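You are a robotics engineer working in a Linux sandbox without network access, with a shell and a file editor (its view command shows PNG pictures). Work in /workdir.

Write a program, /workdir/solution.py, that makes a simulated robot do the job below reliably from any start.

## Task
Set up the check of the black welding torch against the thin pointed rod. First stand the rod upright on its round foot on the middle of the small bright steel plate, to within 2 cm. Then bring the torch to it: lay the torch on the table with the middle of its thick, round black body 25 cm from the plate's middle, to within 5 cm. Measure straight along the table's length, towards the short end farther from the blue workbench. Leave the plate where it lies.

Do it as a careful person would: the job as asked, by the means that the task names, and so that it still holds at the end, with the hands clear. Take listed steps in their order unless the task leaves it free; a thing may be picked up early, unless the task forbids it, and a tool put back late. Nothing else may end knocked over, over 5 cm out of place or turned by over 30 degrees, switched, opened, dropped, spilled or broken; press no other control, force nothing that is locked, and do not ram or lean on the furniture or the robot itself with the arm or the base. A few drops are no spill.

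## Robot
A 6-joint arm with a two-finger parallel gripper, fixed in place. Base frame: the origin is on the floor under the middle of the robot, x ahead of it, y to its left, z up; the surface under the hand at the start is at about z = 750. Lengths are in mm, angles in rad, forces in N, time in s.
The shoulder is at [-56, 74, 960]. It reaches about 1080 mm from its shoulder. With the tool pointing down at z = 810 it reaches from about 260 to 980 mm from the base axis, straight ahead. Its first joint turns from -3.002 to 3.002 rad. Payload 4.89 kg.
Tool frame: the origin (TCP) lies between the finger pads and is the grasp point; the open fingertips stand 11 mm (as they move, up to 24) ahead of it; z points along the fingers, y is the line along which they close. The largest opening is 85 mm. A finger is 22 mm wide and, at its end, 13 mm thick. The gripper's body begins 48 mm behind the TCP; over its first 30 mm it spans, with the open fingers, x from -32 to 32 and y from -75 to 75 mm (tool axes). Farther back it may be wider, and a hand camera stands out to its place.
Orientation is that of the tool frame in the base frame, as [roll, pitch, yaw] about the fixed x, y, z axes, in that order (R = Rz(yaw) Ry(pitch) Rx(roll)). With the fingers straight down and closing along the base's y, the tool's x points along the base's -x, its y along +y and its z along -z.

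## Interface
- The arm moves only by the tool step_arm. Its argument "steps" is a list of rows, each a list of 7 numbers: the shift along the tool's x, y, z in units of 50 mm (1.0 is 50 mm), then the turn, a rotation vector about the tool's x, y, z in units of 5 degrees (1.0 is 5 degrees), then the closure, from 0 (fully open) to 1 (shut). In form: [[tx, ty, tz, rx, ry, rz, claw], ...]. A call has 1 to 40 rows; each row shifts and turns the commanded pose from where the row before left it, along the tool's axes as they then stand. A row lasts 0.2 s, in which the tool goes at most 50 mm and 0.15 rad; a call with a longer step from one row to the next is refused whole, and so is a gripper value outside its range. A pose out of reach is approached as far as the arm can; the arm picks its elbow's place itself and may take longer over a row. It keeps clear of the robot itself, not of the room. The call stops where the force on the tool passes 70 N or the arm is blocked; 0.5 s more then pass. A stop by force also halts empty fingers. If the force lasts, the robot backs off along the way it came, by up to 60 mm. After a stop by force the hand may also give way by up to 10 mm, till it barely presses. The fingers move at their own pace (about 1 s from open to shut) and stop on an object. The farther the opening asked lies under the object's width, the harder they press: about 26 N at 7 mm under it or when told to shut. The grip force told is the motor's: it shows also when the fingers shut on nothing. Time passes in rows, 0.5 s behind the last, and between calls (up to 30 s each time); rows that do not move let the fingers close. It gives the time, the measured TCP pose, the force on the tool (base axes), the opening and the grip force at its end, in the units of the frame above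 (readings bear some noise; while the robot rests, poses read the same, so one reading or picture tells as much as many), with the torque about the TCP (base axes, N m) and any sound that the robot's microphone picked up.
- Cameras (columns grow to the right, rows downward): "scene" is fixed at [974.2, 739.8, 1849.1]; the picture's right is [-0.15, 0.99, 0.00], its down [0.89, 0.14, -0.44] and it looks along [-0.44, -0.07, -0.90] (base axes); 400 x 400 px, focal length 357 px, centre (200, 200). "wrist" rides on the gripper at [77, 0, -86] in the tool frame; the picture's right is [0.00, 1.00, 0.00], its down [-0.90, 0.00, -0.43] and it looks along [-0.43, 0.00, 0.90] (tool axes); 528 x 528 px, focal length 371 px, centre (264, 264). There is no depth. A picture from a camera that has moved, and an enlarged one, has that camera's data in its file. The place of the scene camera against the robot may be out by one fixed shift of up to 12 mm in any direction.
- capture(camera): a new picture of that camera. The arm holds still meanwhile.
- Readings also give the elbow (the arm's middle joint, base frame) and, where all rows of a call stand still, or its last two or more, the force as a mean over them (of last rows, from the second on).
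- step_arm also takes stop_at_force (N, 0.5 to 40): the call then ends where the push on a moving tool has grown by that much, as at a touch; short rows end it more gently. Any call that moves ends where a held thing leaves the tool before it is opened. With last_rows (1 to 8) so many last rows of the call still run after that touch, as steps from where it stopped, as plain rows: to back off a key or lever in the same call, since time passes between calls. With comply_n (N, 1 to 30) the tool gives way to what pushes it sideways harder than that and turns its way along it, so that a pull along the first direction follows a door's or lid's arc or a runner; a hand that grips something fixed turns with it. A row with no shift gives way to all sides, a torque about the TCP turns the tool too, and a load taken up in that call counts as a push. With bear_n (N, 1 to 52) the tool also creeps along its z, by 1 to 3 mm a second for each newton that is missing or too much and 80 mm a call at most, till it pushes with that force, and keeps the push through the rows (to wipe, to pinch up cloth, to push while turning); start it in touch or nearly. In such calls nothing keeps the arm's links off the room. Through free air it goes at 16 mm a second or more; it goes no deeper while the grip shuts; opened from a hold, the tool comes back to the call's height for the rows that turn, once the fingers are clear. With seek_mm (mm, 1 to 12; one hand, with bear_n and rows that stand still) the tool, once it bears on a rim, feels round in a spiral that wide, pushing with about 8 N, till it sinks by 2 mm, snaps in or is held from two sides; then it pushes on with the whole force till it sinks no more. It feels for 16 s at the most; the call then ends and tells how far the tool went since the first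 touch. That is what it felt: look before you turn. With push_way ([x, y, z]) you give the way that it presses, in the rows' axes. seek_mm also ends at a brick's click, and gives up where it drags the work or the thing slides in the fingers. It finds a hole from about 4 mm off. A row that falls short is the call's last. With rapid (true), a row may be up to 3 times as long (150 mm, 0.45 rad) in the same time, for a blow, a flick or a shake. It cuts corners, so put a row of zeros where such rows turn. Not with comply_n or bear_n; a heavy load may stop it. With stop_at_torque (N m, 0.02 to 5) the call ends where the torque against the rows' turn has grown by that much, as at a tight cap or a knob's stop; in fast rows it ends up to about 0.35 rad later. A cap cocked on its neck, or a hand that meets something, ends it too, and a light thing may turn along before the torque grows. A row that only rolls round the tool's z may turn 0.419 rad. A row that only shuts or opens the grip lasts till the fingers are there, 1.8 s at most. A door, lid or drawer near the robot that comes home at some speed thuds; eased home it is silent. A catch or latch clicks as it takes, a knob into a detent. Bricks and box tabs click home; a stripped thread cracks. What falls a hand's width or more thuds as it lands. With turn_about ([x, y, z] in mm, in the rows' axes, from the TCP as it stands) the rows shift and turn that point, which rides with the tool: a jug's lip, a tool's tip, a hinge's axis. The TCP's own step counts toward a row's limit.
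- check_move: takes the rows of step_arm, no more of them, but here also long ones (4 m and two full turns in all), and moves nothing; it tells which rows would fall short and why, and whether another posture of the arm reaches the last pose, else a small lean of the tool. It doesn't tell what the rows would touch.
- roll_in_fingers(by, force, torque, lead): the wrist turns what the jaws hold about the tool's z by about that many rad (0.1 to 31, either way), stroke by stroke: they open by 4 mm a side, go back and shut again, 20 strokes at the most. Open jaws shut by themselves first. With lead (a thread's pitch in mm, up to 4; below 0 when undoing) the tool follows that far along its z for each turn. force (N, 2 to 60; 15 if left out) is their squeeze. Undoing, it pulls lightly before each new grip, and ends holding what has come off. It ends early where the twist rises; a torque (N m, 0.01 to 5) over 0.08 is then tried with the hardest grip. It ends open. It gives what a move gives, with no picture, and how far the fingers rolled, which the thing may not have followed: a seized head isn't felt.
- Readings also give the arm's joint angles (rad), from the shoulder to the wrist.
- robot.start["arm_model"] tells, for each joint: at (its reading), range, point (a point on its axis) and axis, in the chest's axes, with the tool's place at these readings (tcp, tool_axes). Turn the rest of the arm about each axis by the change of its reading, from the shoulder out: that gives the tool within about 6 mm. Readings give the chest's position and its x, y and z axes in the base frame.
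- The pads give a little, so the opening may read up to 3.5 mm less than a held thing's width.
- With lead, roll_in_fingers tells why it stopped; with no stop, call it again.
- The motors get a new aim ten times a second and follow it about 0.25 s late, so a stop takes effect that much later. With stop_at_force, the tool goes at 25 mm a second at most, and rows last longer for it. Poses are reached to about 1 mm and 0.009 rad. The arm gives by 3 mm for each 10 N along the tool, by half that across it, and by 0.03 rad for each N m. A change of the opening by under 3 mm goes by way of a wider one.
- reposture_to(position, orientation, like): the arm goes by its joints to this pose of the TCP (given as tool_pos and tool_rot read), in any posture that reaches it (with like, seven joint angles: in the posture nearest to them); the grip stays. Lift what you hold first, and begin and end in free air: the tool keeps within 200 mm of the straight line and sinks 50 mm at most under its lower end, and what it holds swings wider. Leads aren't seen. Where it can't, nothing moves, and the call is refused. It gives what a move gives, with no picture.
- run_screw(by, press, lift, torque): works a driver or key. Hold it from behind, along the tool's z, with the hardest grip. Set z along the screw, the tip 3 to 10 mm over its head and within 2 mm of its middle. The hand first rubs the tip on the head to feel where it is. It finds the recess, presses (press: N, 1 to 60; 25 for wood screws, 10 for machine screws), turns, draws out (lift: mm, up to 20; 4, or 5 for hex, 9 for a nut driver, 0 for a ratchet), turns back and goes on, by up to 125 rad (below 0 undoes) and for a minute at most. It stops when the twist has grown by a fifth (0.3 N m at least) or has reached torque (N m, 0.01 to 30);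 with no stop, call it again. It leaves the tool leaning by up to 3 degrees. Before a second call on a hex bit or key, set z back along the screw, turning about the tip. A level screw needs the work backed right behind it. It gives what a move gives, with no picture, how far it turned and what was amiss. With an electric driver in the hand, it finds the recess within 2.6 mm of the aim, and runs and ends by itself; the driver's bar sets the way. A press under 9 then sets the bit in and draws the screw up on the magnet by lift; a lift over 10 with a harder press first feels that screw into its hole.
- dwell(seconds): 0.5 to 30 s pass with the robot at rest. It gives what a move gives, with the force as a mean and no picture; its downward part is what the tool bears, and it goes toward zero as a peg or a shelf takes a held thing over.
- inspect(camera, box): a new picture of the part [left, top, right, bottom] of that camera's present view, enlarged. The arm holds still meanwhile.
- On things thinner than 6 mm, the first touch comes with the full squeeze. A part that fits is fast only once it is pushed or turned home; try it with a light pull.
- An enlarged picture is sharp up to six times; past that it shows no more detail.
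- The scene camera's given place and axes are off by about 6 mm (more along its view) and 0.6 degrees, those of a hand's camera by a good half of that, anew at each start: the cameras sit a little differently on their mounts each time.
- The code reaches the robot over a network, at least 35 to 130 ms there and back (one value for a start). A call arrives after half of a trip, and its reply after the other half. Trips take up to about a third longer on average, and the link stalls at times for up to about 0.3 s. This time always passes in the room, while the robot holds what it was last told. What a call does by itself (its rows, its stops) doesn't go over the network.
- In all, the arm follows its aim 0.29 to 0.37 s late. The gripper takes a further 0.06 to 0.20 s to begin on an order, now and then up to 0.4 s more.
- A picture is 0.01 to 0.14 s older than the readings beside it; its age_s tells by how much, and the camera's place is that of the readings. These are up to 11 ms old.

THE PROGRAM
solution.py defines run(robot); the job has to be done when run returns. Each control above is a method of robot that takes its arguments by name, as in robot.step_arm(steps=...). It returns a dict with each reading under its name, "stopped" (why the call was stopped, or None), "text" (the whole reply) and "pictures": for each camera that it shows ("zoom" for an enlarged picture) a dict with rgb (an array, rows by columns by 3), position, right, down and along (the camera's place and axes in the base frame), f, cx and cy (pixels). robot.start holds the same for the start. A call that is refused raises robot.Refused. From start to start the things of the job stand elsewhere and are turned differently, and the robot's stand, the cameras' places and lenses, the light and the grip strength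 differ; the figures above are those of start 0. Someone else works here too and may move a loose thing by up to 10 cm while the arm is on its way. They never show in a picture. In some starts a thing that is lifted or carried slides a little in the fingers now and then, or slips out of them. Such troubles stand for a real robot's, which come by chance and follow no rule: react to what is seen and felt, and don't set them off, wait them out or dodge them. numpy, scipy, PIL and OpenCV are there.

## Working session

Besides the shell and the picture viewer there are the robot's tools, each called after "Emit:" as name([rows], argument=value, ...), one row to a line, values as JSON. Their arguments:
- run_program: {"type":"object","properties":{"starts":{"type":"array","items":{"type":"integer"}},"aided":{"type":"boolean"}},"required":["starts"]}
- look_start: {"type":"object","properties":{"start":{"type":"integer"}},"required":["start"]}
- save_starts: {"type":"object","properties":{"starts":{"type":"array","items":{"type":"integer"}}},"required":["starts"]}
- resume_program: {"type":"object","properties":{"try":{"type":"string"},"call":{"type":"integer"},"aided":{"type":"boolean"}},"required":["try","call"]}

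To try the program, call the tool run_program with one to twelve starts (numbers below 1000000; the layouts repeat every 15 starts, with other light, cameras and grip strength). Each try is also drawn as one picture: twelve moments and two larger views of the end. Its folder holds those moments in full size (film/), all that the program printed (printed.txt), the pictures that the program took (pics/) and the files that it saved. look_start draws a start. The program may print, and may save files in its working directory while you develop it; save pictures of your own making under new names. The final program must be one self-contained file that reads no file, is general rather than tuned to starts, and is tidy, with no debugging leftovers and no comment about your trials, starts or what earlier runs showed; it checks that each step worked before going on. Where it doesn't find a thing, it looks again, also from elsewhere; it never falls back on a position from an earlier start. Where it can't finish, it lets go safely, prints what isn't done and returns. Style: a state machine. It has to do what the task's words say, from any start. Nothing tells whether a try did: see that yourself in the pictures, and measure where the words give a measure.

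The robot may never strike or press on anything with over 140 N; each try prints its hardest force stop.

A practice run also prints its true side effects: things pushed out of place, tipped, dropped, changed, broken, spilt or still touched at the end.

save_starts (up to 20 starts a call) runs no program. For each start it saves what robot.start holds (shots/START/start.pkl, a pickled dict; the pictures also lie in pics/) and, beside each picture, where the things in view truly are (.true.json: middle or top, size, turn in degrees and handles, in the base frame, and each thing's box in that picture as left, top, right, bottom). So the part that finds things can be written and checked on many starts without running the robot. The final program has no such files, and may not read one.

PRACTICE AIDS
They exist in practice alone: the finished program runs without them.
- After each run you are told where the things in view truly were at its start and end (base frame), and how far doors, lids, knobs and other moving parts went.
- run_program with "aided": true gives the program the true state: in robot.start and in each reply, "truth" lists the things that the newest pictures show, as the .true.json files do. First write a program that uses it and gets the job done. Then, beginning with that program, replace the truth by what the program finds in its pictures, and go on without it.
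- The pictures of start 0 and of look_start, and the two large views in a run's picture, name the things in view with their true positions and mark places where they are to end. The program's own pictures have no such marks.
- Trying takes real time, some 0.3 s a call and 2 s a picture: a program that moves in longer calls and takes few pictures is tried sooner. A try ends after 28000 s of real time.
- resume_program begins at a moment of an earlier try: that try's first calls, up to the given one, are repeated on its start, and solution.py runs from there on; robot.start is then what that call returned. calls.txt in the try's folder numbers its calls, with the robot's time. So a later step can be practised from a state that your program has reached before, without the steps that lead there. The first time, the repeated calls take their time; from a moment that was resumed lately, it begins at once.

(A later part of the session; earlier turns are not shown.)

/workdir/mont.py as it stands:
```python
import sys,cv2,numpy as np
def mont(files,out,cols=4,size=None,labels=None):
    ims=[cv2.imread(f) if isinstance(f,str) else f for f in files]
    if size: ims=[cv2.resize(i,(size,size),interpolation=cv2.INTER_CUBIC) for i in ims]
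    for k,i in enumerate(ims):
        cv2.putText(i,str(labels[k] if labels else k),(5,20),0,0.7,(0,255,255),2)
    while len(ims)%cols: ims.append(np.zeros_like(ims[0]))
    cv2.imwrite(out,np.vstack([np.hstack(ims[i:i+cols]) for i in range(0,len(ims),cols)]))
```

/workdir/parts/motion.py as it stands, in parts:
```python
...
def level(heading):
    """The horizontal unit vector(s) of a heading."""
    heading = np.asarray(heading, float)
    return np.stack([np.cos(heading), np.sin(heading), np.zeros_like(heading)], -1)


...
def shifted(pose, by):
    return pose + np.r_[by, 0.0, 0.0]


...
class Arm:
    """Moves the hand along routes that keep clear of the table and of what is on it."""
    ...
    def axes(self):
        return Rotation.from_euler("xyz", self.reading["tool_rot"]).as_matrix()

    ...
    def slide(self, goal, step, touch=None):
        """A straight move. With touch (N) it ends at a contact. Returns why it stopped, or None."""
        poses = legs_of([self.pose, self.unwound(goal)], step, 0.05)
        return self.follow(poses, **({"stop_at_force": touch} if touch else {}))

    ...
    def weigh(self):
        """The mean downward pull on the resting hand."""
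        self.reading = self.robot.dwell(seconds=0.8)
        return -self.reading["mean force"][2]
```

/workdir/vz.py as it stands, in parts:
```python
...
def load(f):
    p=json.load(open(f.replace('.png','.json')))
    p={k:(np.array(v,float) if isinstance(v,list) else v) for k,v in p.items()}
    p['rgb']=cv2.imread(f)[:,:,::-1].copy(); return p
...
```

Emit:
run_program(starts=[1,2,3,4,6,7], aided=true)

```text
start 1: the program ran to its end; ended at 93 s after 62 calls; force stops 1, the hardest at 70 N; side effects: none; picture: runs/011_start1/film.png
truly, at the start (base frame, mm): thin pointed rod middle [667.0, 295.0, 819.0], turned -29.0 degrees; bright test plate middle [535.0, 610.0, 755.0], turned -90.0 degrees; welding torch middle [869.0, -114.0, 789.0], turned -19.0 degrees; welding table top top [650.0, 250.0, 750.0], turned -90.0 degrees; tube offcut middle [332.0, 100.0, 800.0], turned -90.0 degrees; gas nozzle middle [824.0, 41.0, 761.0], turned -19.0 degrees
truly, at the end (base frame, mm): thin pointed rod middle [537.0, 611.0, 829.0], turned -1.0 degrees; bright test plate middle [562.0, 645.0, 755.0], turned -89.0 degrees; welding torch middle [525.0, 484.0, 789.0], turned 2.0 degrees; welding table top top [650.0, 250.0, 750.0], turned -90.0 degrees; gas nozzle middle [429.0, 614.0, 761.0], turned 2.0 degrees; tube offcut middle [332.0, 100.0, 800.0], turned -90.0 degrees
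s are from after the stop); the commanded pose is now the measured one 0.64 5.8
   [30.7] rodlift rod [667. 295. 819.]->[665. 296. 825.] yaw -29.0 tilt 0 tcp [661.4 295.  889.8]
look rodlift [661.4  295.   889.8    0.45   0.16]
   [35.0] preplate rod [665. 296. 825.]->[470. 527. 834.] yaw -2.0 tilt 1 tcp [467.4 523.4 899.6]
look preplate [467.4  523.4  899.6    0.91   0.17]
rodplan [(427, 59, array([467.94, 523.08, 873.36,   0.91,   0.98])), (318, 54, array([531.94, 606.08, 868.36,   0.91,   0.98]))]
   [37.5] overplate rod [471. 527. 834.]->[536. 610. 829.] yaw -1.0 tilt 0 tcp [533.7 606.5 894.5]
   [37.5] overplate plate [535. 610. 755.]->[561. 643. 755.] yaw -89.0 tilt 0 tcp [533.7 606.5 894.5]
look overplate [533.7  606.5  894.5    0.91   0.17]
[-0.66  -2.678 23.591  0.002 -0.001] [0.723, 0.675, 0.0, 1.36, 2.208, 1.539, -0.185]
down stopped in row 3: the force on the tool changed by as much as was asked; the commanded pose now lies on the row's line, as far along as the tool got [ 0.44  -1.478 23.491  0.001  0.005] 0.29
None
look rodplaced [ 522.5   592.5  1011.2     0.91    0.18]
ROD (array([537., 611., 829.]), np.float64(-0.017453292519943295), 0) (array([562., 645., 755.]), np.float64(-1.5533430342749532), 0)
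look torchtop [ 825.3  -113.    982.3     1.96   -0.44]
look torchpre [ 832.8  -113.6   871.      1.96   -0.94]
approach None [-0.122 -1.452 -0.3    0.001  0.   ]
look torch0 [ 839.5  -136.5   780.7     1.96   -0.94]
grip 35.6 41.6 -0.56
lift None 12.56 35.6 [0.7, 0.33, -0.01]
   [64.4] torchlift torch [ 869. -114.  789.]->[ 868. -114.  826.] yaw -20.0 tilt 88 tcp [ 839.7 -135.2  816.5]
look torchlift [ 839.7  -135.2   816.5     1.95   -0.94]
torchplan [128.02   0.35  65.95  72.19 165.23 236.19  33.42]
12.86 35.6 [0.53, 0.54, 0.0]
   [74.2] torchover torch [ 868. -114.  826.]->[529. 480. 826.] yaw 0.0 tilt 88 tcp [509.2 450.2 816. ]
look torchover [509.2  450.2  816.     2.31  -0.94]
down stopped in row 20: the force on the tool changed by as much as was asked; the commanded pose now lies on the row's line, as far along as the tool got [-1.551 -0.012  5.1   -0.001 -0.016] 8.21 [0.21, 0.39, -0.13]
  lower [ 4.8    0.004 -0.02 ] 2.63 [-0.76, 1.09, -2.63] [-0.07, 0.11, 0.02]
  lower [ 3.8    0.004 -0.025] -0.08 [-1.26, 1.53, 0.08] [-0.13, -0.01, 0.02]
None
   [92.5] end torch [529. 480. 826.]->[525. 484. 789.] yaw 2.0 tilt 92 tcp [493.4 470.4 981.3]
look end [493.4  470.4  981.3    2.3   -0.44]
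RESULT rod [-25. -34.  74.] 0 torch [-5.  4. -5.] 92

start 2: the program ran to its end; ended at 84 s after 62 calls; force stops 0; side effects: plate bright was pushed out of place; picture: runs/011_start2/film.png
truly, at the start (base frame, mm): thin pointed rod middle [259.0, 653.0, 819.0], turned 29.0 degrees; bright test plate middle [120.0, 773.0, 755.0], turned -45.0 degrees; welding torch middle [695.0, 534.0, 789.0], turned 26.0 degrees; welding table top top [283.0, 636.0, 750.0], turned -45.0 degrees; tube offcut middle [176.0, 361.0, 800.0], turned -45.0 degrees; gas nozzle middle [553.0, 612.0, 761.0], turned 26.0 degrees
truly, at the end (base frame, mm): thin pointed rod middle [120.0, 770.0, 829.0], turned 41.0 degrees; bright test plate middle [125.0, 829.0, 755.0], turned -46.0 degrees; welding torch middle [209.0, 692.0, 789.0], turned 46.0 degrees; gas nozzle middle [49.0, 717.0, 761.0], turned 46.0 degrees; tube offcut middle [176.0, 361.0, 800.0], turned -45.0 degrees
8   0.17]
approach None
look rod50 [257.9  645.3  909.5    1.28   0.17]
approach None [-0.396 -1.103 -0.009 -0.002  0.003]
look rod0 [258.3  650.9  860.9    1.27   0.18]
grip 5.9 24.4 -0.06
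lift None 14.63 5.9
look rodlift [258.5  651.9  891.5    1.27   0.17]
   [30.1] preplate rod [259. 653. 819.]->[111. 664. 838.] yaw 42.0 tilt 0 tcp [110.8 662.1 911.5]
look preplate [110.8  662.1  911.5    1.49   0.18]
rodplan [(422, 50, array([110.65, 659.42, 877.86,   1.49,   0.87])), (309, 48, array([119.64, 768.42, 868.86,   1.49,   0.87]))]
   [32.5] overplate rod [111. 664. 838.]->[120. 770. 829.] yaw 41.0 tilt 1 tcp [120.1 770.3 900.8]
   [32.5] overplate plate [120. 773. 755.]->[125. 829. 755.] yaw -46.0 tilt 0 tcp [120.1 770.3 900.8]
look overplate [120.1  770.3  900.8    1.49   0.17]
[ 0.181 -1.661 29.891 -0.001 -0.004] [1.311, 0.681, 0.0, 1.333, 2.182, 1.545, -0.182]
down stopped in row 4: the force on the tool changed by as much as was asked; the commanded pose now lies on the row's line, as far along as the tool got [ 0.581 -0.861 28.091 -0.001 -0.002] 2.93
None
look rodplaced [ 118.    750.9  1017.      1.49    0.17]
ROD (array([120., 770., 829.]), np.float64(0.7155849933176751), 1) (array([125., 829., 755.]), np.float64(-0.8028514559173916), 0)
look torchtop [663.7  510.7  981.6    2.75  -0.43]
look torchpre [670.8  505.5  868.8    2.74  -0.94]
approach None [ 3.19  -1.844  1.8   -0.001 -0.006]
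look torch0 [692.3  496.5  782.8    2.74  -0.95]
grip 36.4 24.4 -0.07
lift None 12.69 36.4 [0.27, 0.67, -0.02]
   [57.7] torchlift torch [695. 534. 789.]->[691. 534. 823.] yaw 25.0 tilt 87 tcp [688.4 498.  814.6]
look torchlift [688.4  498.   814.6    2.74  -0.94]
torchplan [128.02   0.35  64.16  52.48 277.97 257.34  33.09]
13.02 36.4 [0.01, 0.73, -0.02]
   [65.7] torchover torch [691. 534. 823.]->[216. 691. 827.] yaw 45.0 tilt 87 tcp [226.1 655.7 818.4]
look torchover [226.1  655.7  818.4    3.1   -0.94]
down stopped in row 19: the force on the tool changed by as much as was asked; the commanded pose now lies on the row's line, as far along as the tool got [-2.061  1.097  8.1   -0.007 -0.016] 9.1 [0.04, 0.56, 0.04]
  lower [ 7.7   -0.003 -0.022] 3.27 [-1.82, 0.48, -3.27] [-0.1, 0.12, 0.0]
  lower [ 7.    -0.003 -0.028] -0.79 [-3.17, 2.06, 0.79] [-0.07, -0.1, 0.08]
None
   [83.4] end torch [216. 691. 827.]->[209. 692. 789.] yaw 46.0 tilt 92 tcp [200.  656.7 979.5]
look end [200.   656.7  979.5    3.1   -0.44]
RESULT rod [ -5. -59.  74.] 1 torch [-10.   1.  -5.] 92

start 3: the program ran to its end; ended at 96 s after 64 calls; force stops 0; side effects: none; picture: runs/011_start3/film.png
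truly, at the start (base frame, mm): thin pointed rod middle [358.0, 625.0, 819.0], turned 21.0 degrees; bright test plate middle [159.0, 1049.0, 755.0], turned -45.0 degrees; welding torch middle [695.0, 534.0, 789.0], turned 26.0 degrees; welding table top top [283.0, 637.0, 750.0], turned -45.0 degrees; tube offcut middle [133.0, 405.0, 800.0], turned -45.0 degrees
truly, at the end (base frame, mm): thin pointed rod middle [159.0, 1047.0, 829.0], turned 39.0 degrees; bright test plate middle [159.0, 1050.0, 755.0], turned -45.0 degrees; welding torch middle [251.0, 912.0, 789.0], turned 46.0 degrees; welding table top top [283.0, 637.0, 750.0], turned -45.0 degrees; gas nozzle middle [91.0, 936.0, 761.0], turned 46.0 degrees
ift None 0.97 5.7
   [29.3] rodlift rod [358. 625. 819.]->[357. 623. 853.] yaw 26.0 tilt 0 tcp [356.7 620.2 892.7]
look rodlift [356.7  620.2  892.7    1.39   1.08]
   [34.4] preplate rod [357. 623. 853.]->[148. 936. 859.] yaw 39.0 tilt 0 tcp [147.6 933.3 904. ]
look preplate [147.6  933.3  904.     1.47   1.08]
rodplan [(152, 58, array([147.5 , 930.73, 897.82,   1.48,   1.08])), (35, 28, array([ 158.5 , 1043.73,  867.82,    1.48,    1.08]))]
   [36.9] overplate rod [148. 936. 859.]->[ 160. 1047.  849.] yaw 39.0 tilt 1 tcp [ 159.1 1043.6  894. ]
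look overplate [ 159.1  1043.6   894.      1.48    1.09]
[ 0.598 -0.126 26.183  0.004  0.005] [1.314, 1.325, 0.0, 0.627, 3.032, 1.426, -0.082]
down stopped in row 15: the force on the tool changed by as much as was asked; the commanded pose now lies on the row's line, as far along as the tool got [-0.302  0.474  5.683  0.003  0.005] 0.35
None
   [46.0] rodplaced rod [ 160. 1047.  849.]->[ 159. 1047.  829.] yaw 39.0 tilt 1 tcp [149.8 937.2 929.5]
look rodplaced [149.8  937.2  929.5    1.48   1.08]
ROD (array([ 159., 1047.,  829.]), np.float64(0.6806784082777885), 1) (array([ 159., 1050.,  755.]), np.float64(-0.7853981633974483), 0)
look torchtop [665.   508.4  981.6    2.75  -0.43]
look torchpre [670.7  506.   870.5    2.75  -0.95]
approach None [-1.21   1.456 -0.5    0.002  0.001]
look torch0 [687.9  499.8  780.5    2.75  -0.94]
grip 35.1 39.6 -0.32
lift None 12.91 35.1 [0.24, 0.76, 0.03]
   [64.6] torchlift torch [695. 534. 789.]->[698. 532. 824.] yaw 25.0 tilt 87 tcp [689.9 497.4 814.1]
look torchlift [689.9  497.4  814.1    2.75  -0.94]
torchplan [128.02   0.35  65.21  95.41 137.96  34.95  33.42]
12.74 35.1 [-0.01, 0.81, -0.02]
   [74.1] torchover torch [698. 532. 824.]->[257. 914. 827.] yaw 45.0 tilt 88 tcp [261.  878.9 816.6]
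look torchover [261.   878.9  816.6    3.1   -0.94]
down stopped in row 21: the force on the tool changed by as much as was asked; the commanded pose now lies on the row's line, as far along as the tool got [-0.261  0.397  4.6   -0.    -0.02 ] 7.4 [-0.06, 0.4, -0.03]
  lower [ 4.7   -0.    -0.016] 4.82 [-1.32, 0.38, -4.82] [-0.04, 0.24, 0.03]
  lower [ 4.5    0.004 -0.019] 3.43 [-1.74, 1.78, -3.43] [-0.02, 0.14, 0.14]
  lower [ 4.1    0.003 -0.025] 0.86 [-3.49, 1.24, -0.86] [-0.09, -0.01, 0.05]
None
   [95.9] end torch [257. 914. 827.]->[251. 912. 789.] yaw 46.0 tilt 92 tcp [226.9 848.3 982.1]
look end [226.9  848.3  982.1    3.1   -0.44]
RESULT rod [ 0. -3. 74.] 1 torch [-2. -0. -5.] 92

start 4: the program ran to its end; ended at 89 s after 62 calls; force stops 0; side effects: none; picture: runs/011_start4/film.png
truly, at the start (base frame, mm): thin pointed rod middle [498.0, 136.0, 819.0], turned -131.0 degrees; bright test plate middle [746.0, 511.0, 755.0], turned -90.0 degrees; welding torch middle [819.0, -164.0, 789.0], turned -19.0 degrees; welding table top top [600.0, 200.0, 750.0], turned -90.0 degrees; tube offcut middle [330.0, 11.0, 800.0], turned -90.0 degrees
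truly, at the end (base frame, mm): thin pointed rod middle [747.0, 510.0, 829.0], turned -112.0 degrees; bright test plate middle [746.0, 511.0, 755.0], turned -90.0 degrees; welding torch middle [712.0, 350.0, 789.0], turned 2.0 degrees; welding table top top [600.0, 200.0, 750.0], turned -90.0 degrees; gas nozzle middle [615.0, 479.0, 761.0], turned 2.0 degrees
rod50 [488.6  133.6  909.5    0.3    0.17]
approach None [ 0.495  0.609  1.091 -0.    -0.004]
look rod0 [497.5  136.3  862.     0.3    0.17]
grip 5.8 20.7 0.2
lift None 0.98 5.8
   [31.1] rodlift rod [498. 136. 819.]->[499. 137. 832.] yaw -131.0 tilt 0 tcp [497.2 136.3 895.8]
look rodlift [497.2  136.3  895.8    0.3    0.18]
   [35.7] preplate rod [499. 137. 832.]->[659. 446. 841.] yaw -112.0 tilt 0 tcp [656.7 445.2 905.1]
look preplate [656.7  445.2  905.1    0.64   0.18]
rodplan [(346, 65, array([655.01, 443.03, 880.36,   0.64,   0.98])), (234, 53, array([742.01, 508.03, 868.36,   0.64,   0.98]))]
   [38.9] overplate rod [659. 446. 841.]->[747. 510. 832.] yaw -112.0 tilt 0 tcp [745.2 509.  896.7]
look overplate [745.2  509.   896.7    0.64   0.18]
[ 0.036 -1.378 25.791 -0.002  0.   ] [0.473, 0.878, 0.0, 0.988, 2.037, 1.543, -0.162]
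down stopped in row 4: the force on the tool changed by as much as was asked; the commanded pose now lies on the row's line, as far along as the tool got [ 0.336 -1.178 21.991 -0.002 -0.002] 2.51
None
look rodplaced [ 729.8   496.8  1010.6     0.64    0.17]
ROD (array([747., 510., 829.]), np.float64(-1.9547687622336491), 0) (array([746., 511., 755.]), np.float64(-1.5707963267948966), 0)
look torchtop [ 781.3  -161.3   981.1     1.96   -0.44]
look torchpre [ 782.6  -165.9   872.4     1.96   -0.94]
approach None [ 0.278  0.348 -0.8   -0.008 -0.002]
look torch0 [ 789.9  -184.7   780.2     1.95   -0.94]
grip 34.9 21.2 -0.22
lift None 12.86 34.9 [0.73, 0.34, 0.01]
   [63.3] torchlift torch [ 819. -164.  789.]->[ 819. -166.  825.] yaw -19.0 tilt 88 tcp [ 789.6 -186.1  815.3]
look torchlift [ 789.6  -186.1   815.3     1.96   -0.94]
torchplan [128.02   0.35  65.21  98.58 196.31 237.54  33.42]
12.81 34.9 [0.56, 0.54, -0.03]
   [71.1] torchover torch [ 819. -166.  825.]->[715. 347. 826.] yaw 1.0 tilt 88 tcp [694.4 318.  815.5]
look torchover [694.4  318.   815.5    2.31  -0.94]
down stopped in row 19: the force on the tool changed by as much as was asked; the commanded pose now lies on the row's line, as far along as the tool got [-0.551  0.888  3.9   -0.002 -0.022] 7.09 [0.16, 0.15, -0.06]
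  lower [ 3.5    0.002 -0.025] 2.78 [1.05, -1.09, -2.78] [-0.03, 0.01, -0.01]
  lower [ 2.3    0.001 -0.027] 0.81 [-1.36, 2.07, -0.81] [-0.02, -0.02, 0.04]
None
   [88.6] end torch [715. 347. 826.]->[712. 350. 789.] yaw 2.0 tilt 92 tcp [676.7 336.3 981.5]
look end [676.7  336.3  981.5    2.31  -0.44]
RESULT rod [ 1. -1. 74.] 0 torch [-2.  4. -5.] 92

start 6: the program ran to its end; ended at 96 s after 62 calls; force stops 0; side effects: none; picture: runs/011_start6/film.png
truly, at the start (base frame, mm): thin pointed rod middle [466.0, 638.0, 819.0], turned -76.0 degrees; bright test plate middle [315.0, 921.0, 755.0], turned -45.0 degrees; welding torch middle [695.0, 534.0, 789.0], turned 26.0 degrees; welding table top top [283.0, 637.0, 750.0], turned -45.0 degrees; tube offcut middle [121.0, 416.0, 800.0], turned -45.0 degrees
truly, at the end (base frame, mm): thin pointed rod middle [316.0, 921.0, 829.0], turned -59.0 degrees; bright test plate middle [315.0, 920.0, 755.0], turned -45.0 degrees; welding torch middle [404.0, 782.0, 789.0], turned 46.0 degrees; welding table top top [283.0, 637.0, 750.0], turned -45.0 degrees; gas nozzle middle [245.0, 806.0, 761.0], turned 46.0 degrees
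proach None [ 0.37  -0.746 -0.396 -0.003 -0.001]
look rod0 [464.3 634.  859.2   1.    0.7]
grip 5.4 30.5 0.11
lift None 0.87 5.4
   [31.0] rodlift rod [466. 638. 819.]->[467. 639. 854.] yaw -76.0 tilt 1 tcp [464.7 635.1 895. ]
look rodlift [464.7 635.1 895.    1.    0.7]
   [34.8] preplate rod [467. 639. 854.]->[284. 814. 864.] yaw -59.0 tilt 0 tcp [283.  809.7 904.4]
look preplate [283.   809.7  904.4    1.31   0.7 ]
rodplan [(250, 62, array([282.59, 808.89, 902.82,   1.3 ,   1.08])), (134, 35, array([313.59, 915.89, 867.82,   1.3 ,   1.08]))]
   [37.7] overplate rod [284. 814. 864.]->[316. 922. 854.] yaw -59.0 tilt 1 tcp [314.3 917.7 894.1]
look overplate [314.3  917.7  894.1    1.31   0.7 ]
[ 0.329  0.417 24.504  0.004 -0.   ] [1.133, 0.998, 0.0, 1.035, 2.724, 1.464, -0.138]
down stopped in row 18: the force on the tool changed by as much as was asked; the commanded pose now lies on the row's line, as far along as the tool got [ 0.329 -0.783 -0.096 -0.001 -0.   ] 0.79
None
   [47.9] rodplaced rod [316. 922. 854.]->[316. 921. 829.] yaw -59.0 tilt 1 tcp [293.  842.1 960.9]
look rodplaced [293.  842.1 960.9   1.3   0.7]
ROD (array([316., 921., 829.]), np.float64(-1.0297442586766545), 1) (array([315., 920., 755.]), np.float64(-0.7853981633974483), 0)
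look torchtop [664.1  507.9  978.6    2.74  -0.44]
look torchpre [671.2  506.4  870.7    2.74  -0.94]
approach None [-0.31   0.756  1.6   -0.001  0.001]
look torch0 [688.8  499.1  782.6    2.74  -0.94]
grip 36.0 31.8 -0.38
lift None 12.7 36.0 [0.27, 0.76, 0.0]
   [69.2] torchlift torch [695. 534. 789.]->[697. 533. 824.] yaw 25.0 tilt 87 tcp [690.  498.6 815.9]
look torchlift [690.   498.6  815.9    2.75  -0.94]
torchplan [128.02   0.35  65.21  99.07 119.57 139.27  33.42]
12.69 36.0 [0.0, 0.75, 0.04]
   [75.9] torchover torch [697. 533. 824.]->[409. 780. 824.] yaw 46.0 tilt 87 tcp [414.8 745.3 815.1]
look torchover [414.8  745.3  815.1    3.1   -0.95]
down stopped in row 19: the force on the tool changed by as much as was asked; the commanded pose now lies on the row's line, as far along as the tool got [-1.261 -0.103  7.4   -0.004 -0.019] 7.95 [0.02, 0.36, 0.02]
  lower [ 7.1   -0.004 -0.023] 2.37 [-0.96, -0.85, -2.37] [-0.01, 0.03, -0.08]
  lower [ 5.8   -0.002 -0.027] 0.05 [-2.08, -0.18, -0.05] [0.03, -0.11, -0.04]
None
   [95.1] end torch [409. 780. 824.]->[404. 782. 789.] yaw 46.0 tilt 92 tcp [389.3 748.2 979.9]
look end [389.3  748.2  979.9    3.1   -0.44]
RESULT rod [ 1.  1. 74.] 1 torch [-5. -0. -5.] 92

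start 7: the program ran to its end; ended at 90 s after 64 calls; force stops 0; side effects: none; picture: runs/011_start7/film.png
truly, at the start (base frame, mm): thin pointed rod middle [288.0, 645.0, 819.0], turned 121.0 degrees; bright test plate middle [141.0, 957.0, 755.0], turned -45.0 degrees; welding torch middle [730.0, 498.0, 789.0], turned 26.0 degrees; welding table top top [318.0, 601.0, 750.0], turned -45.0 degrees; tube offcut middle [328.0, 399.0, 800.0], turned -45.0 degrees; gas nozzle middle [589.0, 576.0, 761.0], turned 26.0 degrees
truly, at the end (base frame, mm): thin pointed rod middle [141.0, 956.0, 829.0], turned 135.0 degrees; bright test plate middle [141.0, 957.0, 755.0], turned -45.0 degrees; welding torch middle [233.0, 820.0, 789.0], turned 47.0 degrees; welding table top top [318.0, 601.0, 750.0], turned -45.0 degrees; gas nozzle middle [73.0, 844.0, 761.0], turned 47.0 degrees; tube offcut middle [328.0, 399.0, 800.0], turned -45.0 degrees
7 ]
grip 5.8 39.4 -0.13
lift None 1.14 5.8
   [28.2] rodlift rod [288. 645. 819.]->[285. 645. 852.] yaw 120.0 tilt 0 tcp [284.4 642.9 894.7]
look rodlift [284.4  642.9  894.7    1.23   0.7 ]
   [31.9] preplate rod [285. 645. 852.]->[131. 845. 861.] yaw 135.0 tilt 0 tcp [130.6 843.1 903.2]
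look preplate [130.6  843.1  903.2    1.49   0.7 ]
rodplan [(246, 64, array([130.55, 839.72, 899.82,   1.49,   1.08])), (129, 32, array([140.55, 951.72, 867.82,   1.49,   1.08]))]
   [34.1] overplate rod [131. 845. 861.]->[142. 956. 851.] yaw 135.0 tilt 0 tcp [141.5 953.7 893.6]
look overplate [141.5  953.7  893.6    1.49   0.7 ]
[ 0.826  0.543 24.004  0.002 -0.   ] [1.318, 1.011, 0.0, 1.011, 2.712, 1.463, -0.131]
down stopped in row 17: the force on the tool changed by as much as was asked; the commanded pose now lies on the row's line, as far along as the tool got [-0.074  0.043  1.604 -0.    -0.   ] 3.05
None
   [43.5] rodplaced rod [142. 956. 851.]->[141. 956. 829.] yaw 135.0 tilt 0 tcp [133.2 874.3 963.2]
look rodplaced [133.2  874.3  963.2    1.49   0.7 ]
ROD (array([141., 956., 829.]), np.float64(2.356194490192345), 0) (array([141., 957., 755.]), np.float64(-0.7853981633974483), 0)
look torchtop [702.8  474.7  976.4    2.75  -0.43]
look torchpre [706.   471.5  873.4    2.75  -0.94]
approach None [-0.41  -1.144 -1.1    0.001 -0.006]
look torch0 [723.7  461.2  779.9    2.75  -0.95]
grip 35.1 41.0 -0.69
lift None 12.7 35.1 [0.25, 0.72, 0.04]
   [61.0] torchlift torch [730. 498. 789.]->[731. 496. 826.] yaw 26.0 tilt 87 tcp [725.1 461.2 815.3]
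look torchlift [725.1  461.2  815.3    2.74  -0.94]
torchplan [128.02   0.35  65.21  96.92 214.24 128.56  33.42]
12.76 35.1 [0.02, 0.78, 0.0]
   [69.6] torchover torch [731. 496. 826.]->[234. 819. 828.] yaw 46.0 tilt 87 tcp [239.9 784.6 817.4]
look torchover [239.9  784.6  817.4    3.1   -0.94]
down stopped in row 21: the force on the tool changed by as much as was asked; the commanded pose now lies on the row's line, as far along as the tool got [ 1.039  0.497  4.1   -0.003 -0.023] 8.5 [-0.1, 0.49, -0.15]
  lower [ 3.6   -0.001 -0.028] 4.08 [2.5, -0.75, -4.08] [-0.13, 0.08, -0.03]
  lower [ 3.    -0.003 -0.03 ] 2.65 [2.55, -1.02, -2.65] [-0.1, -0.04, -0.07]
  lower [ 1.2   -0.009 -0.032] 1.27 [-0.68, -2.55, -1.27] [-0.26, -0.07, -0.21]
None
   [89.6] end torch [234. 819. 828.]->[233. 820. 789.] yaw 47.0 tilt 92 tcp [213.8 785.4 981.5]
look end [213.8  785.4  981.5    3.1   -0.44]
RESULT rod [ 0. -1. 74.] 0 torch [-2.  2. -5.] 92
```

```bash
cd /workdir; grep -A3 -m1 'look rod0' runs/011_start1/printed.txt | cut -c1-400; cat -n runs/011_start1/calls.txt | sed -n 18,30p; python3 -c "
from mont import *
import pickle
ims=[];lab=[]
for r in ['011_start1','011_start2','011_start6']:
    for t,p,rd,tr in pickle.load(open(f'runs/{r}/log.pkl','rb')):
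        if t in ('prerod','prerod_zoom','rod0','rodlift'): ims.append(p['rgb'][:,:,::-1].copy()); lab.append(r[4:]+t)
mont(ims,'v/a.png',4,450,lab)"; ls runs/011_start1
```

```text
look rod0 [664.2  295.2  862.1    0.45   0.18]
grip 5.8 40.4 0.13
lift stopped in row 5: the force on the tool passed its limit at 70 N (the readings are from after the stop); the commanded pose is now the measured one 0.64 5.8
   [30.7] rodlift rod [667. 295. 819.]->[665. 296. 825.] yaw -29.0 tilt 0 tcp [661.4 295.  889.8]
    18	18 24.3 s step_arm
    19	19 24.4 s capture
    20	20 26.1 s step_arm
    21	21 27.5 s dwell
    22	22 29.3 s step_arm
    23	23 30.7 s dwell
    24	24 30.8 s capture
    25	25 35.0 s step_arm
    26	26 35.1 s capture
    27	27 35.2 s inspect
    28	28 37.5 s step_arm
    29	29 37.6 s capture
    30	30 38.8 s step_arm
calls.txt
film
film.png
log.pkl
pics
printed.txt
solution.py
start.pkl
```

View /workdir/v/a.png

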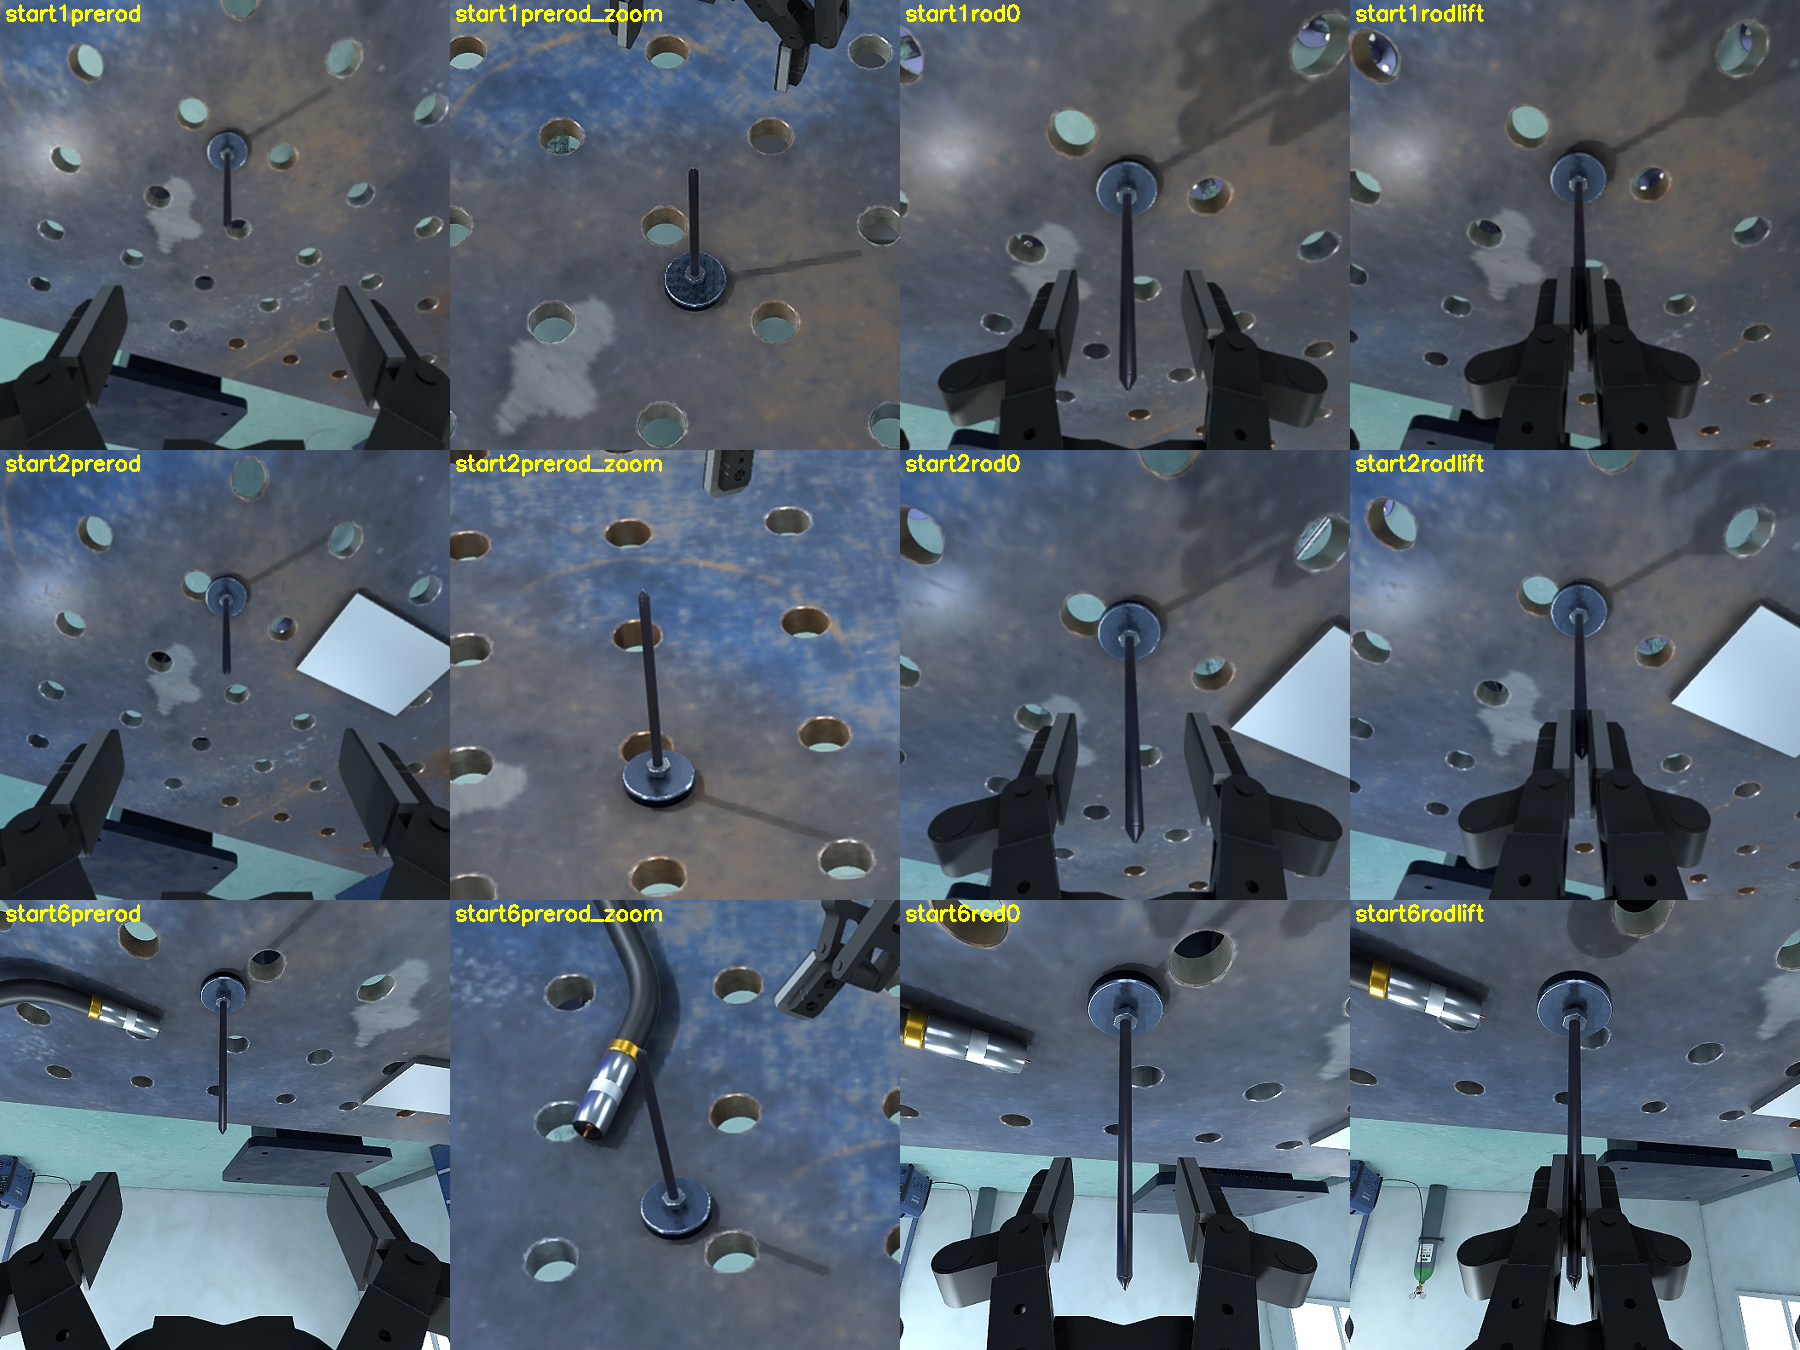

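```bash
cd /workdir; cat parts/motion.py > solution.py; cat >> solution.py <<'E'
import pickle
def run(robot):
    np.set_printoptions(suppress=True,linewidth=200)
    class B(Body):
        def __init__(s,start): s.hub=np.array([60,0,960.])
    globals()['Body']=B
    arm=Arm(robot); arm.opening=0
    def st(tag):
        w=arm.weigh(); r=robot.inspect(camera='scene',box=[100,130,220,250])
        t=[t for t in r['truth'] if 'rod' in t['name']]
        print(tag,np.round(arm.pose,2),arm.reading['mean force'],arm.reading['ft_torque'],[(x['centre'],x['tilt']) for x in t])
    g=arm.pose; st('0')
    for k in range(1,9):
        arm.slide(shifted(g,[0,0,2*k]),1); st(k)
E
```

```text
(no output)
```

Emit:
resume_program(try="runs/011_start2", call=21, aided=true)

```text
start 2: the program ran to its end; ended at 48 s after 26 calls; force stops 0; side effects: rod is still touched; picture: runs/012_start2/film.png
truly, at the start (base frame, mm): thin pointed rod middle [259.0, 653.0, 819.0], turned 29.0 degrees; bright test plate middle [120.0, 773.0, 755.0], turned -45.0 degrees; welding torch middle [695.0, 534.0, 789.0], turned 26.0 degrees; welding table top top [283.0, 636.0, 750.0], turned -45.0 degrees; tube offcut middle [176.0, 361.0, 800.0], turned -45.0 degrees; gas nozzle middle [553.0, 612.0, 761.0], turned 26.0 degrees
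truly, at the end (base frame, mm): thin pointed rod middle [259.0, 653.0, 823.0], turned 29.0 degrees; bright test plate middle [120.0, 773.0, 755.0], turned -45.0 degrees; welding torch middle [695.0, 534.0, 789.0], turned 26.0 degrees; welding table top top [283.0, 636.0, 750.0], turned -45.0 degrees; tube offcut middle [176.0, 361.0, 800.0], turned -45.0 degrees; gas nozzle middle [553.0, 612.0, 761.0], turned 26.0 degrees
0 [258.1  650.8  861.4    1.27   0.18] [-0.69, 0.14, 0.09] [0.01, 0.0, 0.01] [([259.0, 653.0, 819.0], 0)]
1 [257.9  650.9  861.5    1.27   0.18] [0.12, -0.5, -5.74] [0.01, -0.01, 0.01] [([259.0, 653.0, 819.0], 0)]
2 [257.9  650.9  861.5    1.27   0.18] [2.38, 1.51, -16.32] [-0.02, 0.01, 0.01] [([259.0, 653.0, 819.0], 0)]
3 [258.1  651.3  868.7    1.27   0.18] [-0.02, -2.0, -15.06] [-0.09, -0.03, 0.03] [([259.0, 653.0, 819.0], 0)]
4 [258.1  651.1  868.7    1.27   0.18] [0.06, 2.56, -15.7] [-0.02, -0.03, -0.04] [([259.0, 653.0, 819.0], 0)]
5 [258.1  650.7  872.8    1.27   0.18] [2.48, -0.23, -14.19] [-0.03, -0.02, -0.01] [([259.0, 653.0, 819.0], 0)]
6 [258.1  650.9  872.8    1.27   0.17] [3.12, 0.84, -15.78] [0.01, -0.08, -0.01] [([259.0, 653.0, 819.0], 0)]
7 [258.2  650.7  880.5    1.27   0.18] [-0.04, 0.12, -1.03] [-0.02, 0.0, -0.04] [([259.0, 653.0, 826.0], 1)]
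8 [258.   650.6  876.9    1.27   0.17] [0.06, 0.09, -1.09] [-0.03, -0.02, 0.0] [([259.0, 653.0, 823.0], 0)]
```

```bash
cd /workdir; cat parts/motion.py > solution.py; cat >> solution.py <<'E'
def run(robot):
    np.set_printoptions(suppress=True,linewidth=200)
    class B(Body):
        def __init__(s,start): s.hub=np.array([60,0,960.])
    globals()['Body']=B
    arm=Arm(robot); arm.opening=0
    def st(tag):
        w=arm.weigh(); r=robot.capture(camera='scene')
        t=[t for t in r['truth'] if 'rod' in t['name']]
        print(tag,np.round(arm.pose,2),arm.reading['mean force'],arm.reading['ft_torque'],[(x['centre'],x['tilt']) for x in t])
    g=arm.pose; st('0')
    foot=np.array([259,653,750.]); rim=foot+20*level(g[3])
    A=arm.axes
    for k in range(1,7):
        arm.reading=robot.step_arm(steps=[[0,0,0,0,0.25,0,1]]*2,turn_about=list(A.T@(rim-g[:3]))); st(k)
    for k in range(1,4):
        arm.reading=robot.step_arm(steps=[list(arm.axes.T@[0,0,1.5/50])+[0,0,0,1]]*2); st(k)
E
```

```text
(no output)
```

Emit:
resume_program(try="runs/011_start2", call=21, aided=true)

```text
start 2: the program ran to its end; ended at 49 s after 29 calls; force stops 0; side effects: rod is still touched; picture: runs/013_start2/film.png
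truly, at the start (base frame, mm): thin pointed rod middle [259.0, 653.0, 819.0], turned 29.0 degrees; bright test plate middle [120.0, 773.0, 755.0], turned -45.0 degrees; welding torch middle [695.0, 534.0, 789.0], turned 26.0 degrees; welding table top top [283.0, 636.0, 750.0], turned -45.0 degrees; tube offcut middle [176.0, 361.0, 800.0], turned -45.0 degrees; gas nozzle middle [553.0, 612.0, 761.0], turned 26.0 degrees
truly, at the end (base frame, mm): thin pointed rod middle [265.0, 673.0, 830.0], turned 28.0 degrees; bright test plate middle [120.0, 773.0, 755.0], turned -45.0 degrees; welding torch middle [695.0, 534.0, 789.0], turned 26.0 degrees; welding table top top [283.0, 636.0, 750.0], turned -45.0 degrees; gas nozzle middle [553.0, 612.0, 761.0], turned 26.0 degrees; tube offcut middle [176.0, 361.0, 800.0], turned -45.0 degrees
0 [258.1  650.8  861.4    1.27   0.18] [-0.69, 0.14, 0.09] [0.01, 0.0, 0.01] [([259.0, 653.0, 819.0], 0)]
1 [259.7  655.6  862.3    1.27   0.13] [0.17, -0.03, -1.03] [0.04, -0.01, 0.0] [([260.0, 657.0, 819.0], 0)]
2 [260.3  660.2  862.8    1.27   0.09] [-0.13, -0.18, -0.96] [-0.01, 0.01, 0.04] [([260.0, 660.0, 820.0], 3)]
3 [261.9  664.9  863.6    1.27   0.05] [0.0, -0.01, -1.09] [0.02, -0.05, 0.01] [([261.0, 663.0, 821.0], 5)]
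4 [263.7  669.3  863.8    1.27   0.  ] [0.06, -0.25, -1.07] [0.05, 0.02, 0.01] [([262.0, 665.0, 821.0], 8)]
5 [265.3  674.7  863.5    1.27  -0.04] [0.1, 0.17, 0.15] [0.01, -0.06, -0.03] [([264.0, 669.0, 821.0], 10)]
6 [266.   679.3  863.3    1.27  -0.09] [0.09, 0.04, -0.32] [0.01, 0.0, 0.01] [([264.0, 672.0, 821.0], 13)]
1 [266.   679.5  866.1    1.27  -0.09] [0.2, 0.05, -0.87] [0.04, 0.01, 0.02] [([264.0, 672.0, 824.0], 13)]
2 [266.1  679.3  868.8    1.27  -0.09] [-0.21, -0.07, -0.85] [0.03, 0.0, -0.02] [([264.0, 672.0, 826.0], 13)]
3 [266.9  680.1  872.2    1.27  -0.09] [0.04, 0.13, -1.21] [0.02, -0.01, -0.05] [([265.0, 673.0, 830.0], 13)]
```

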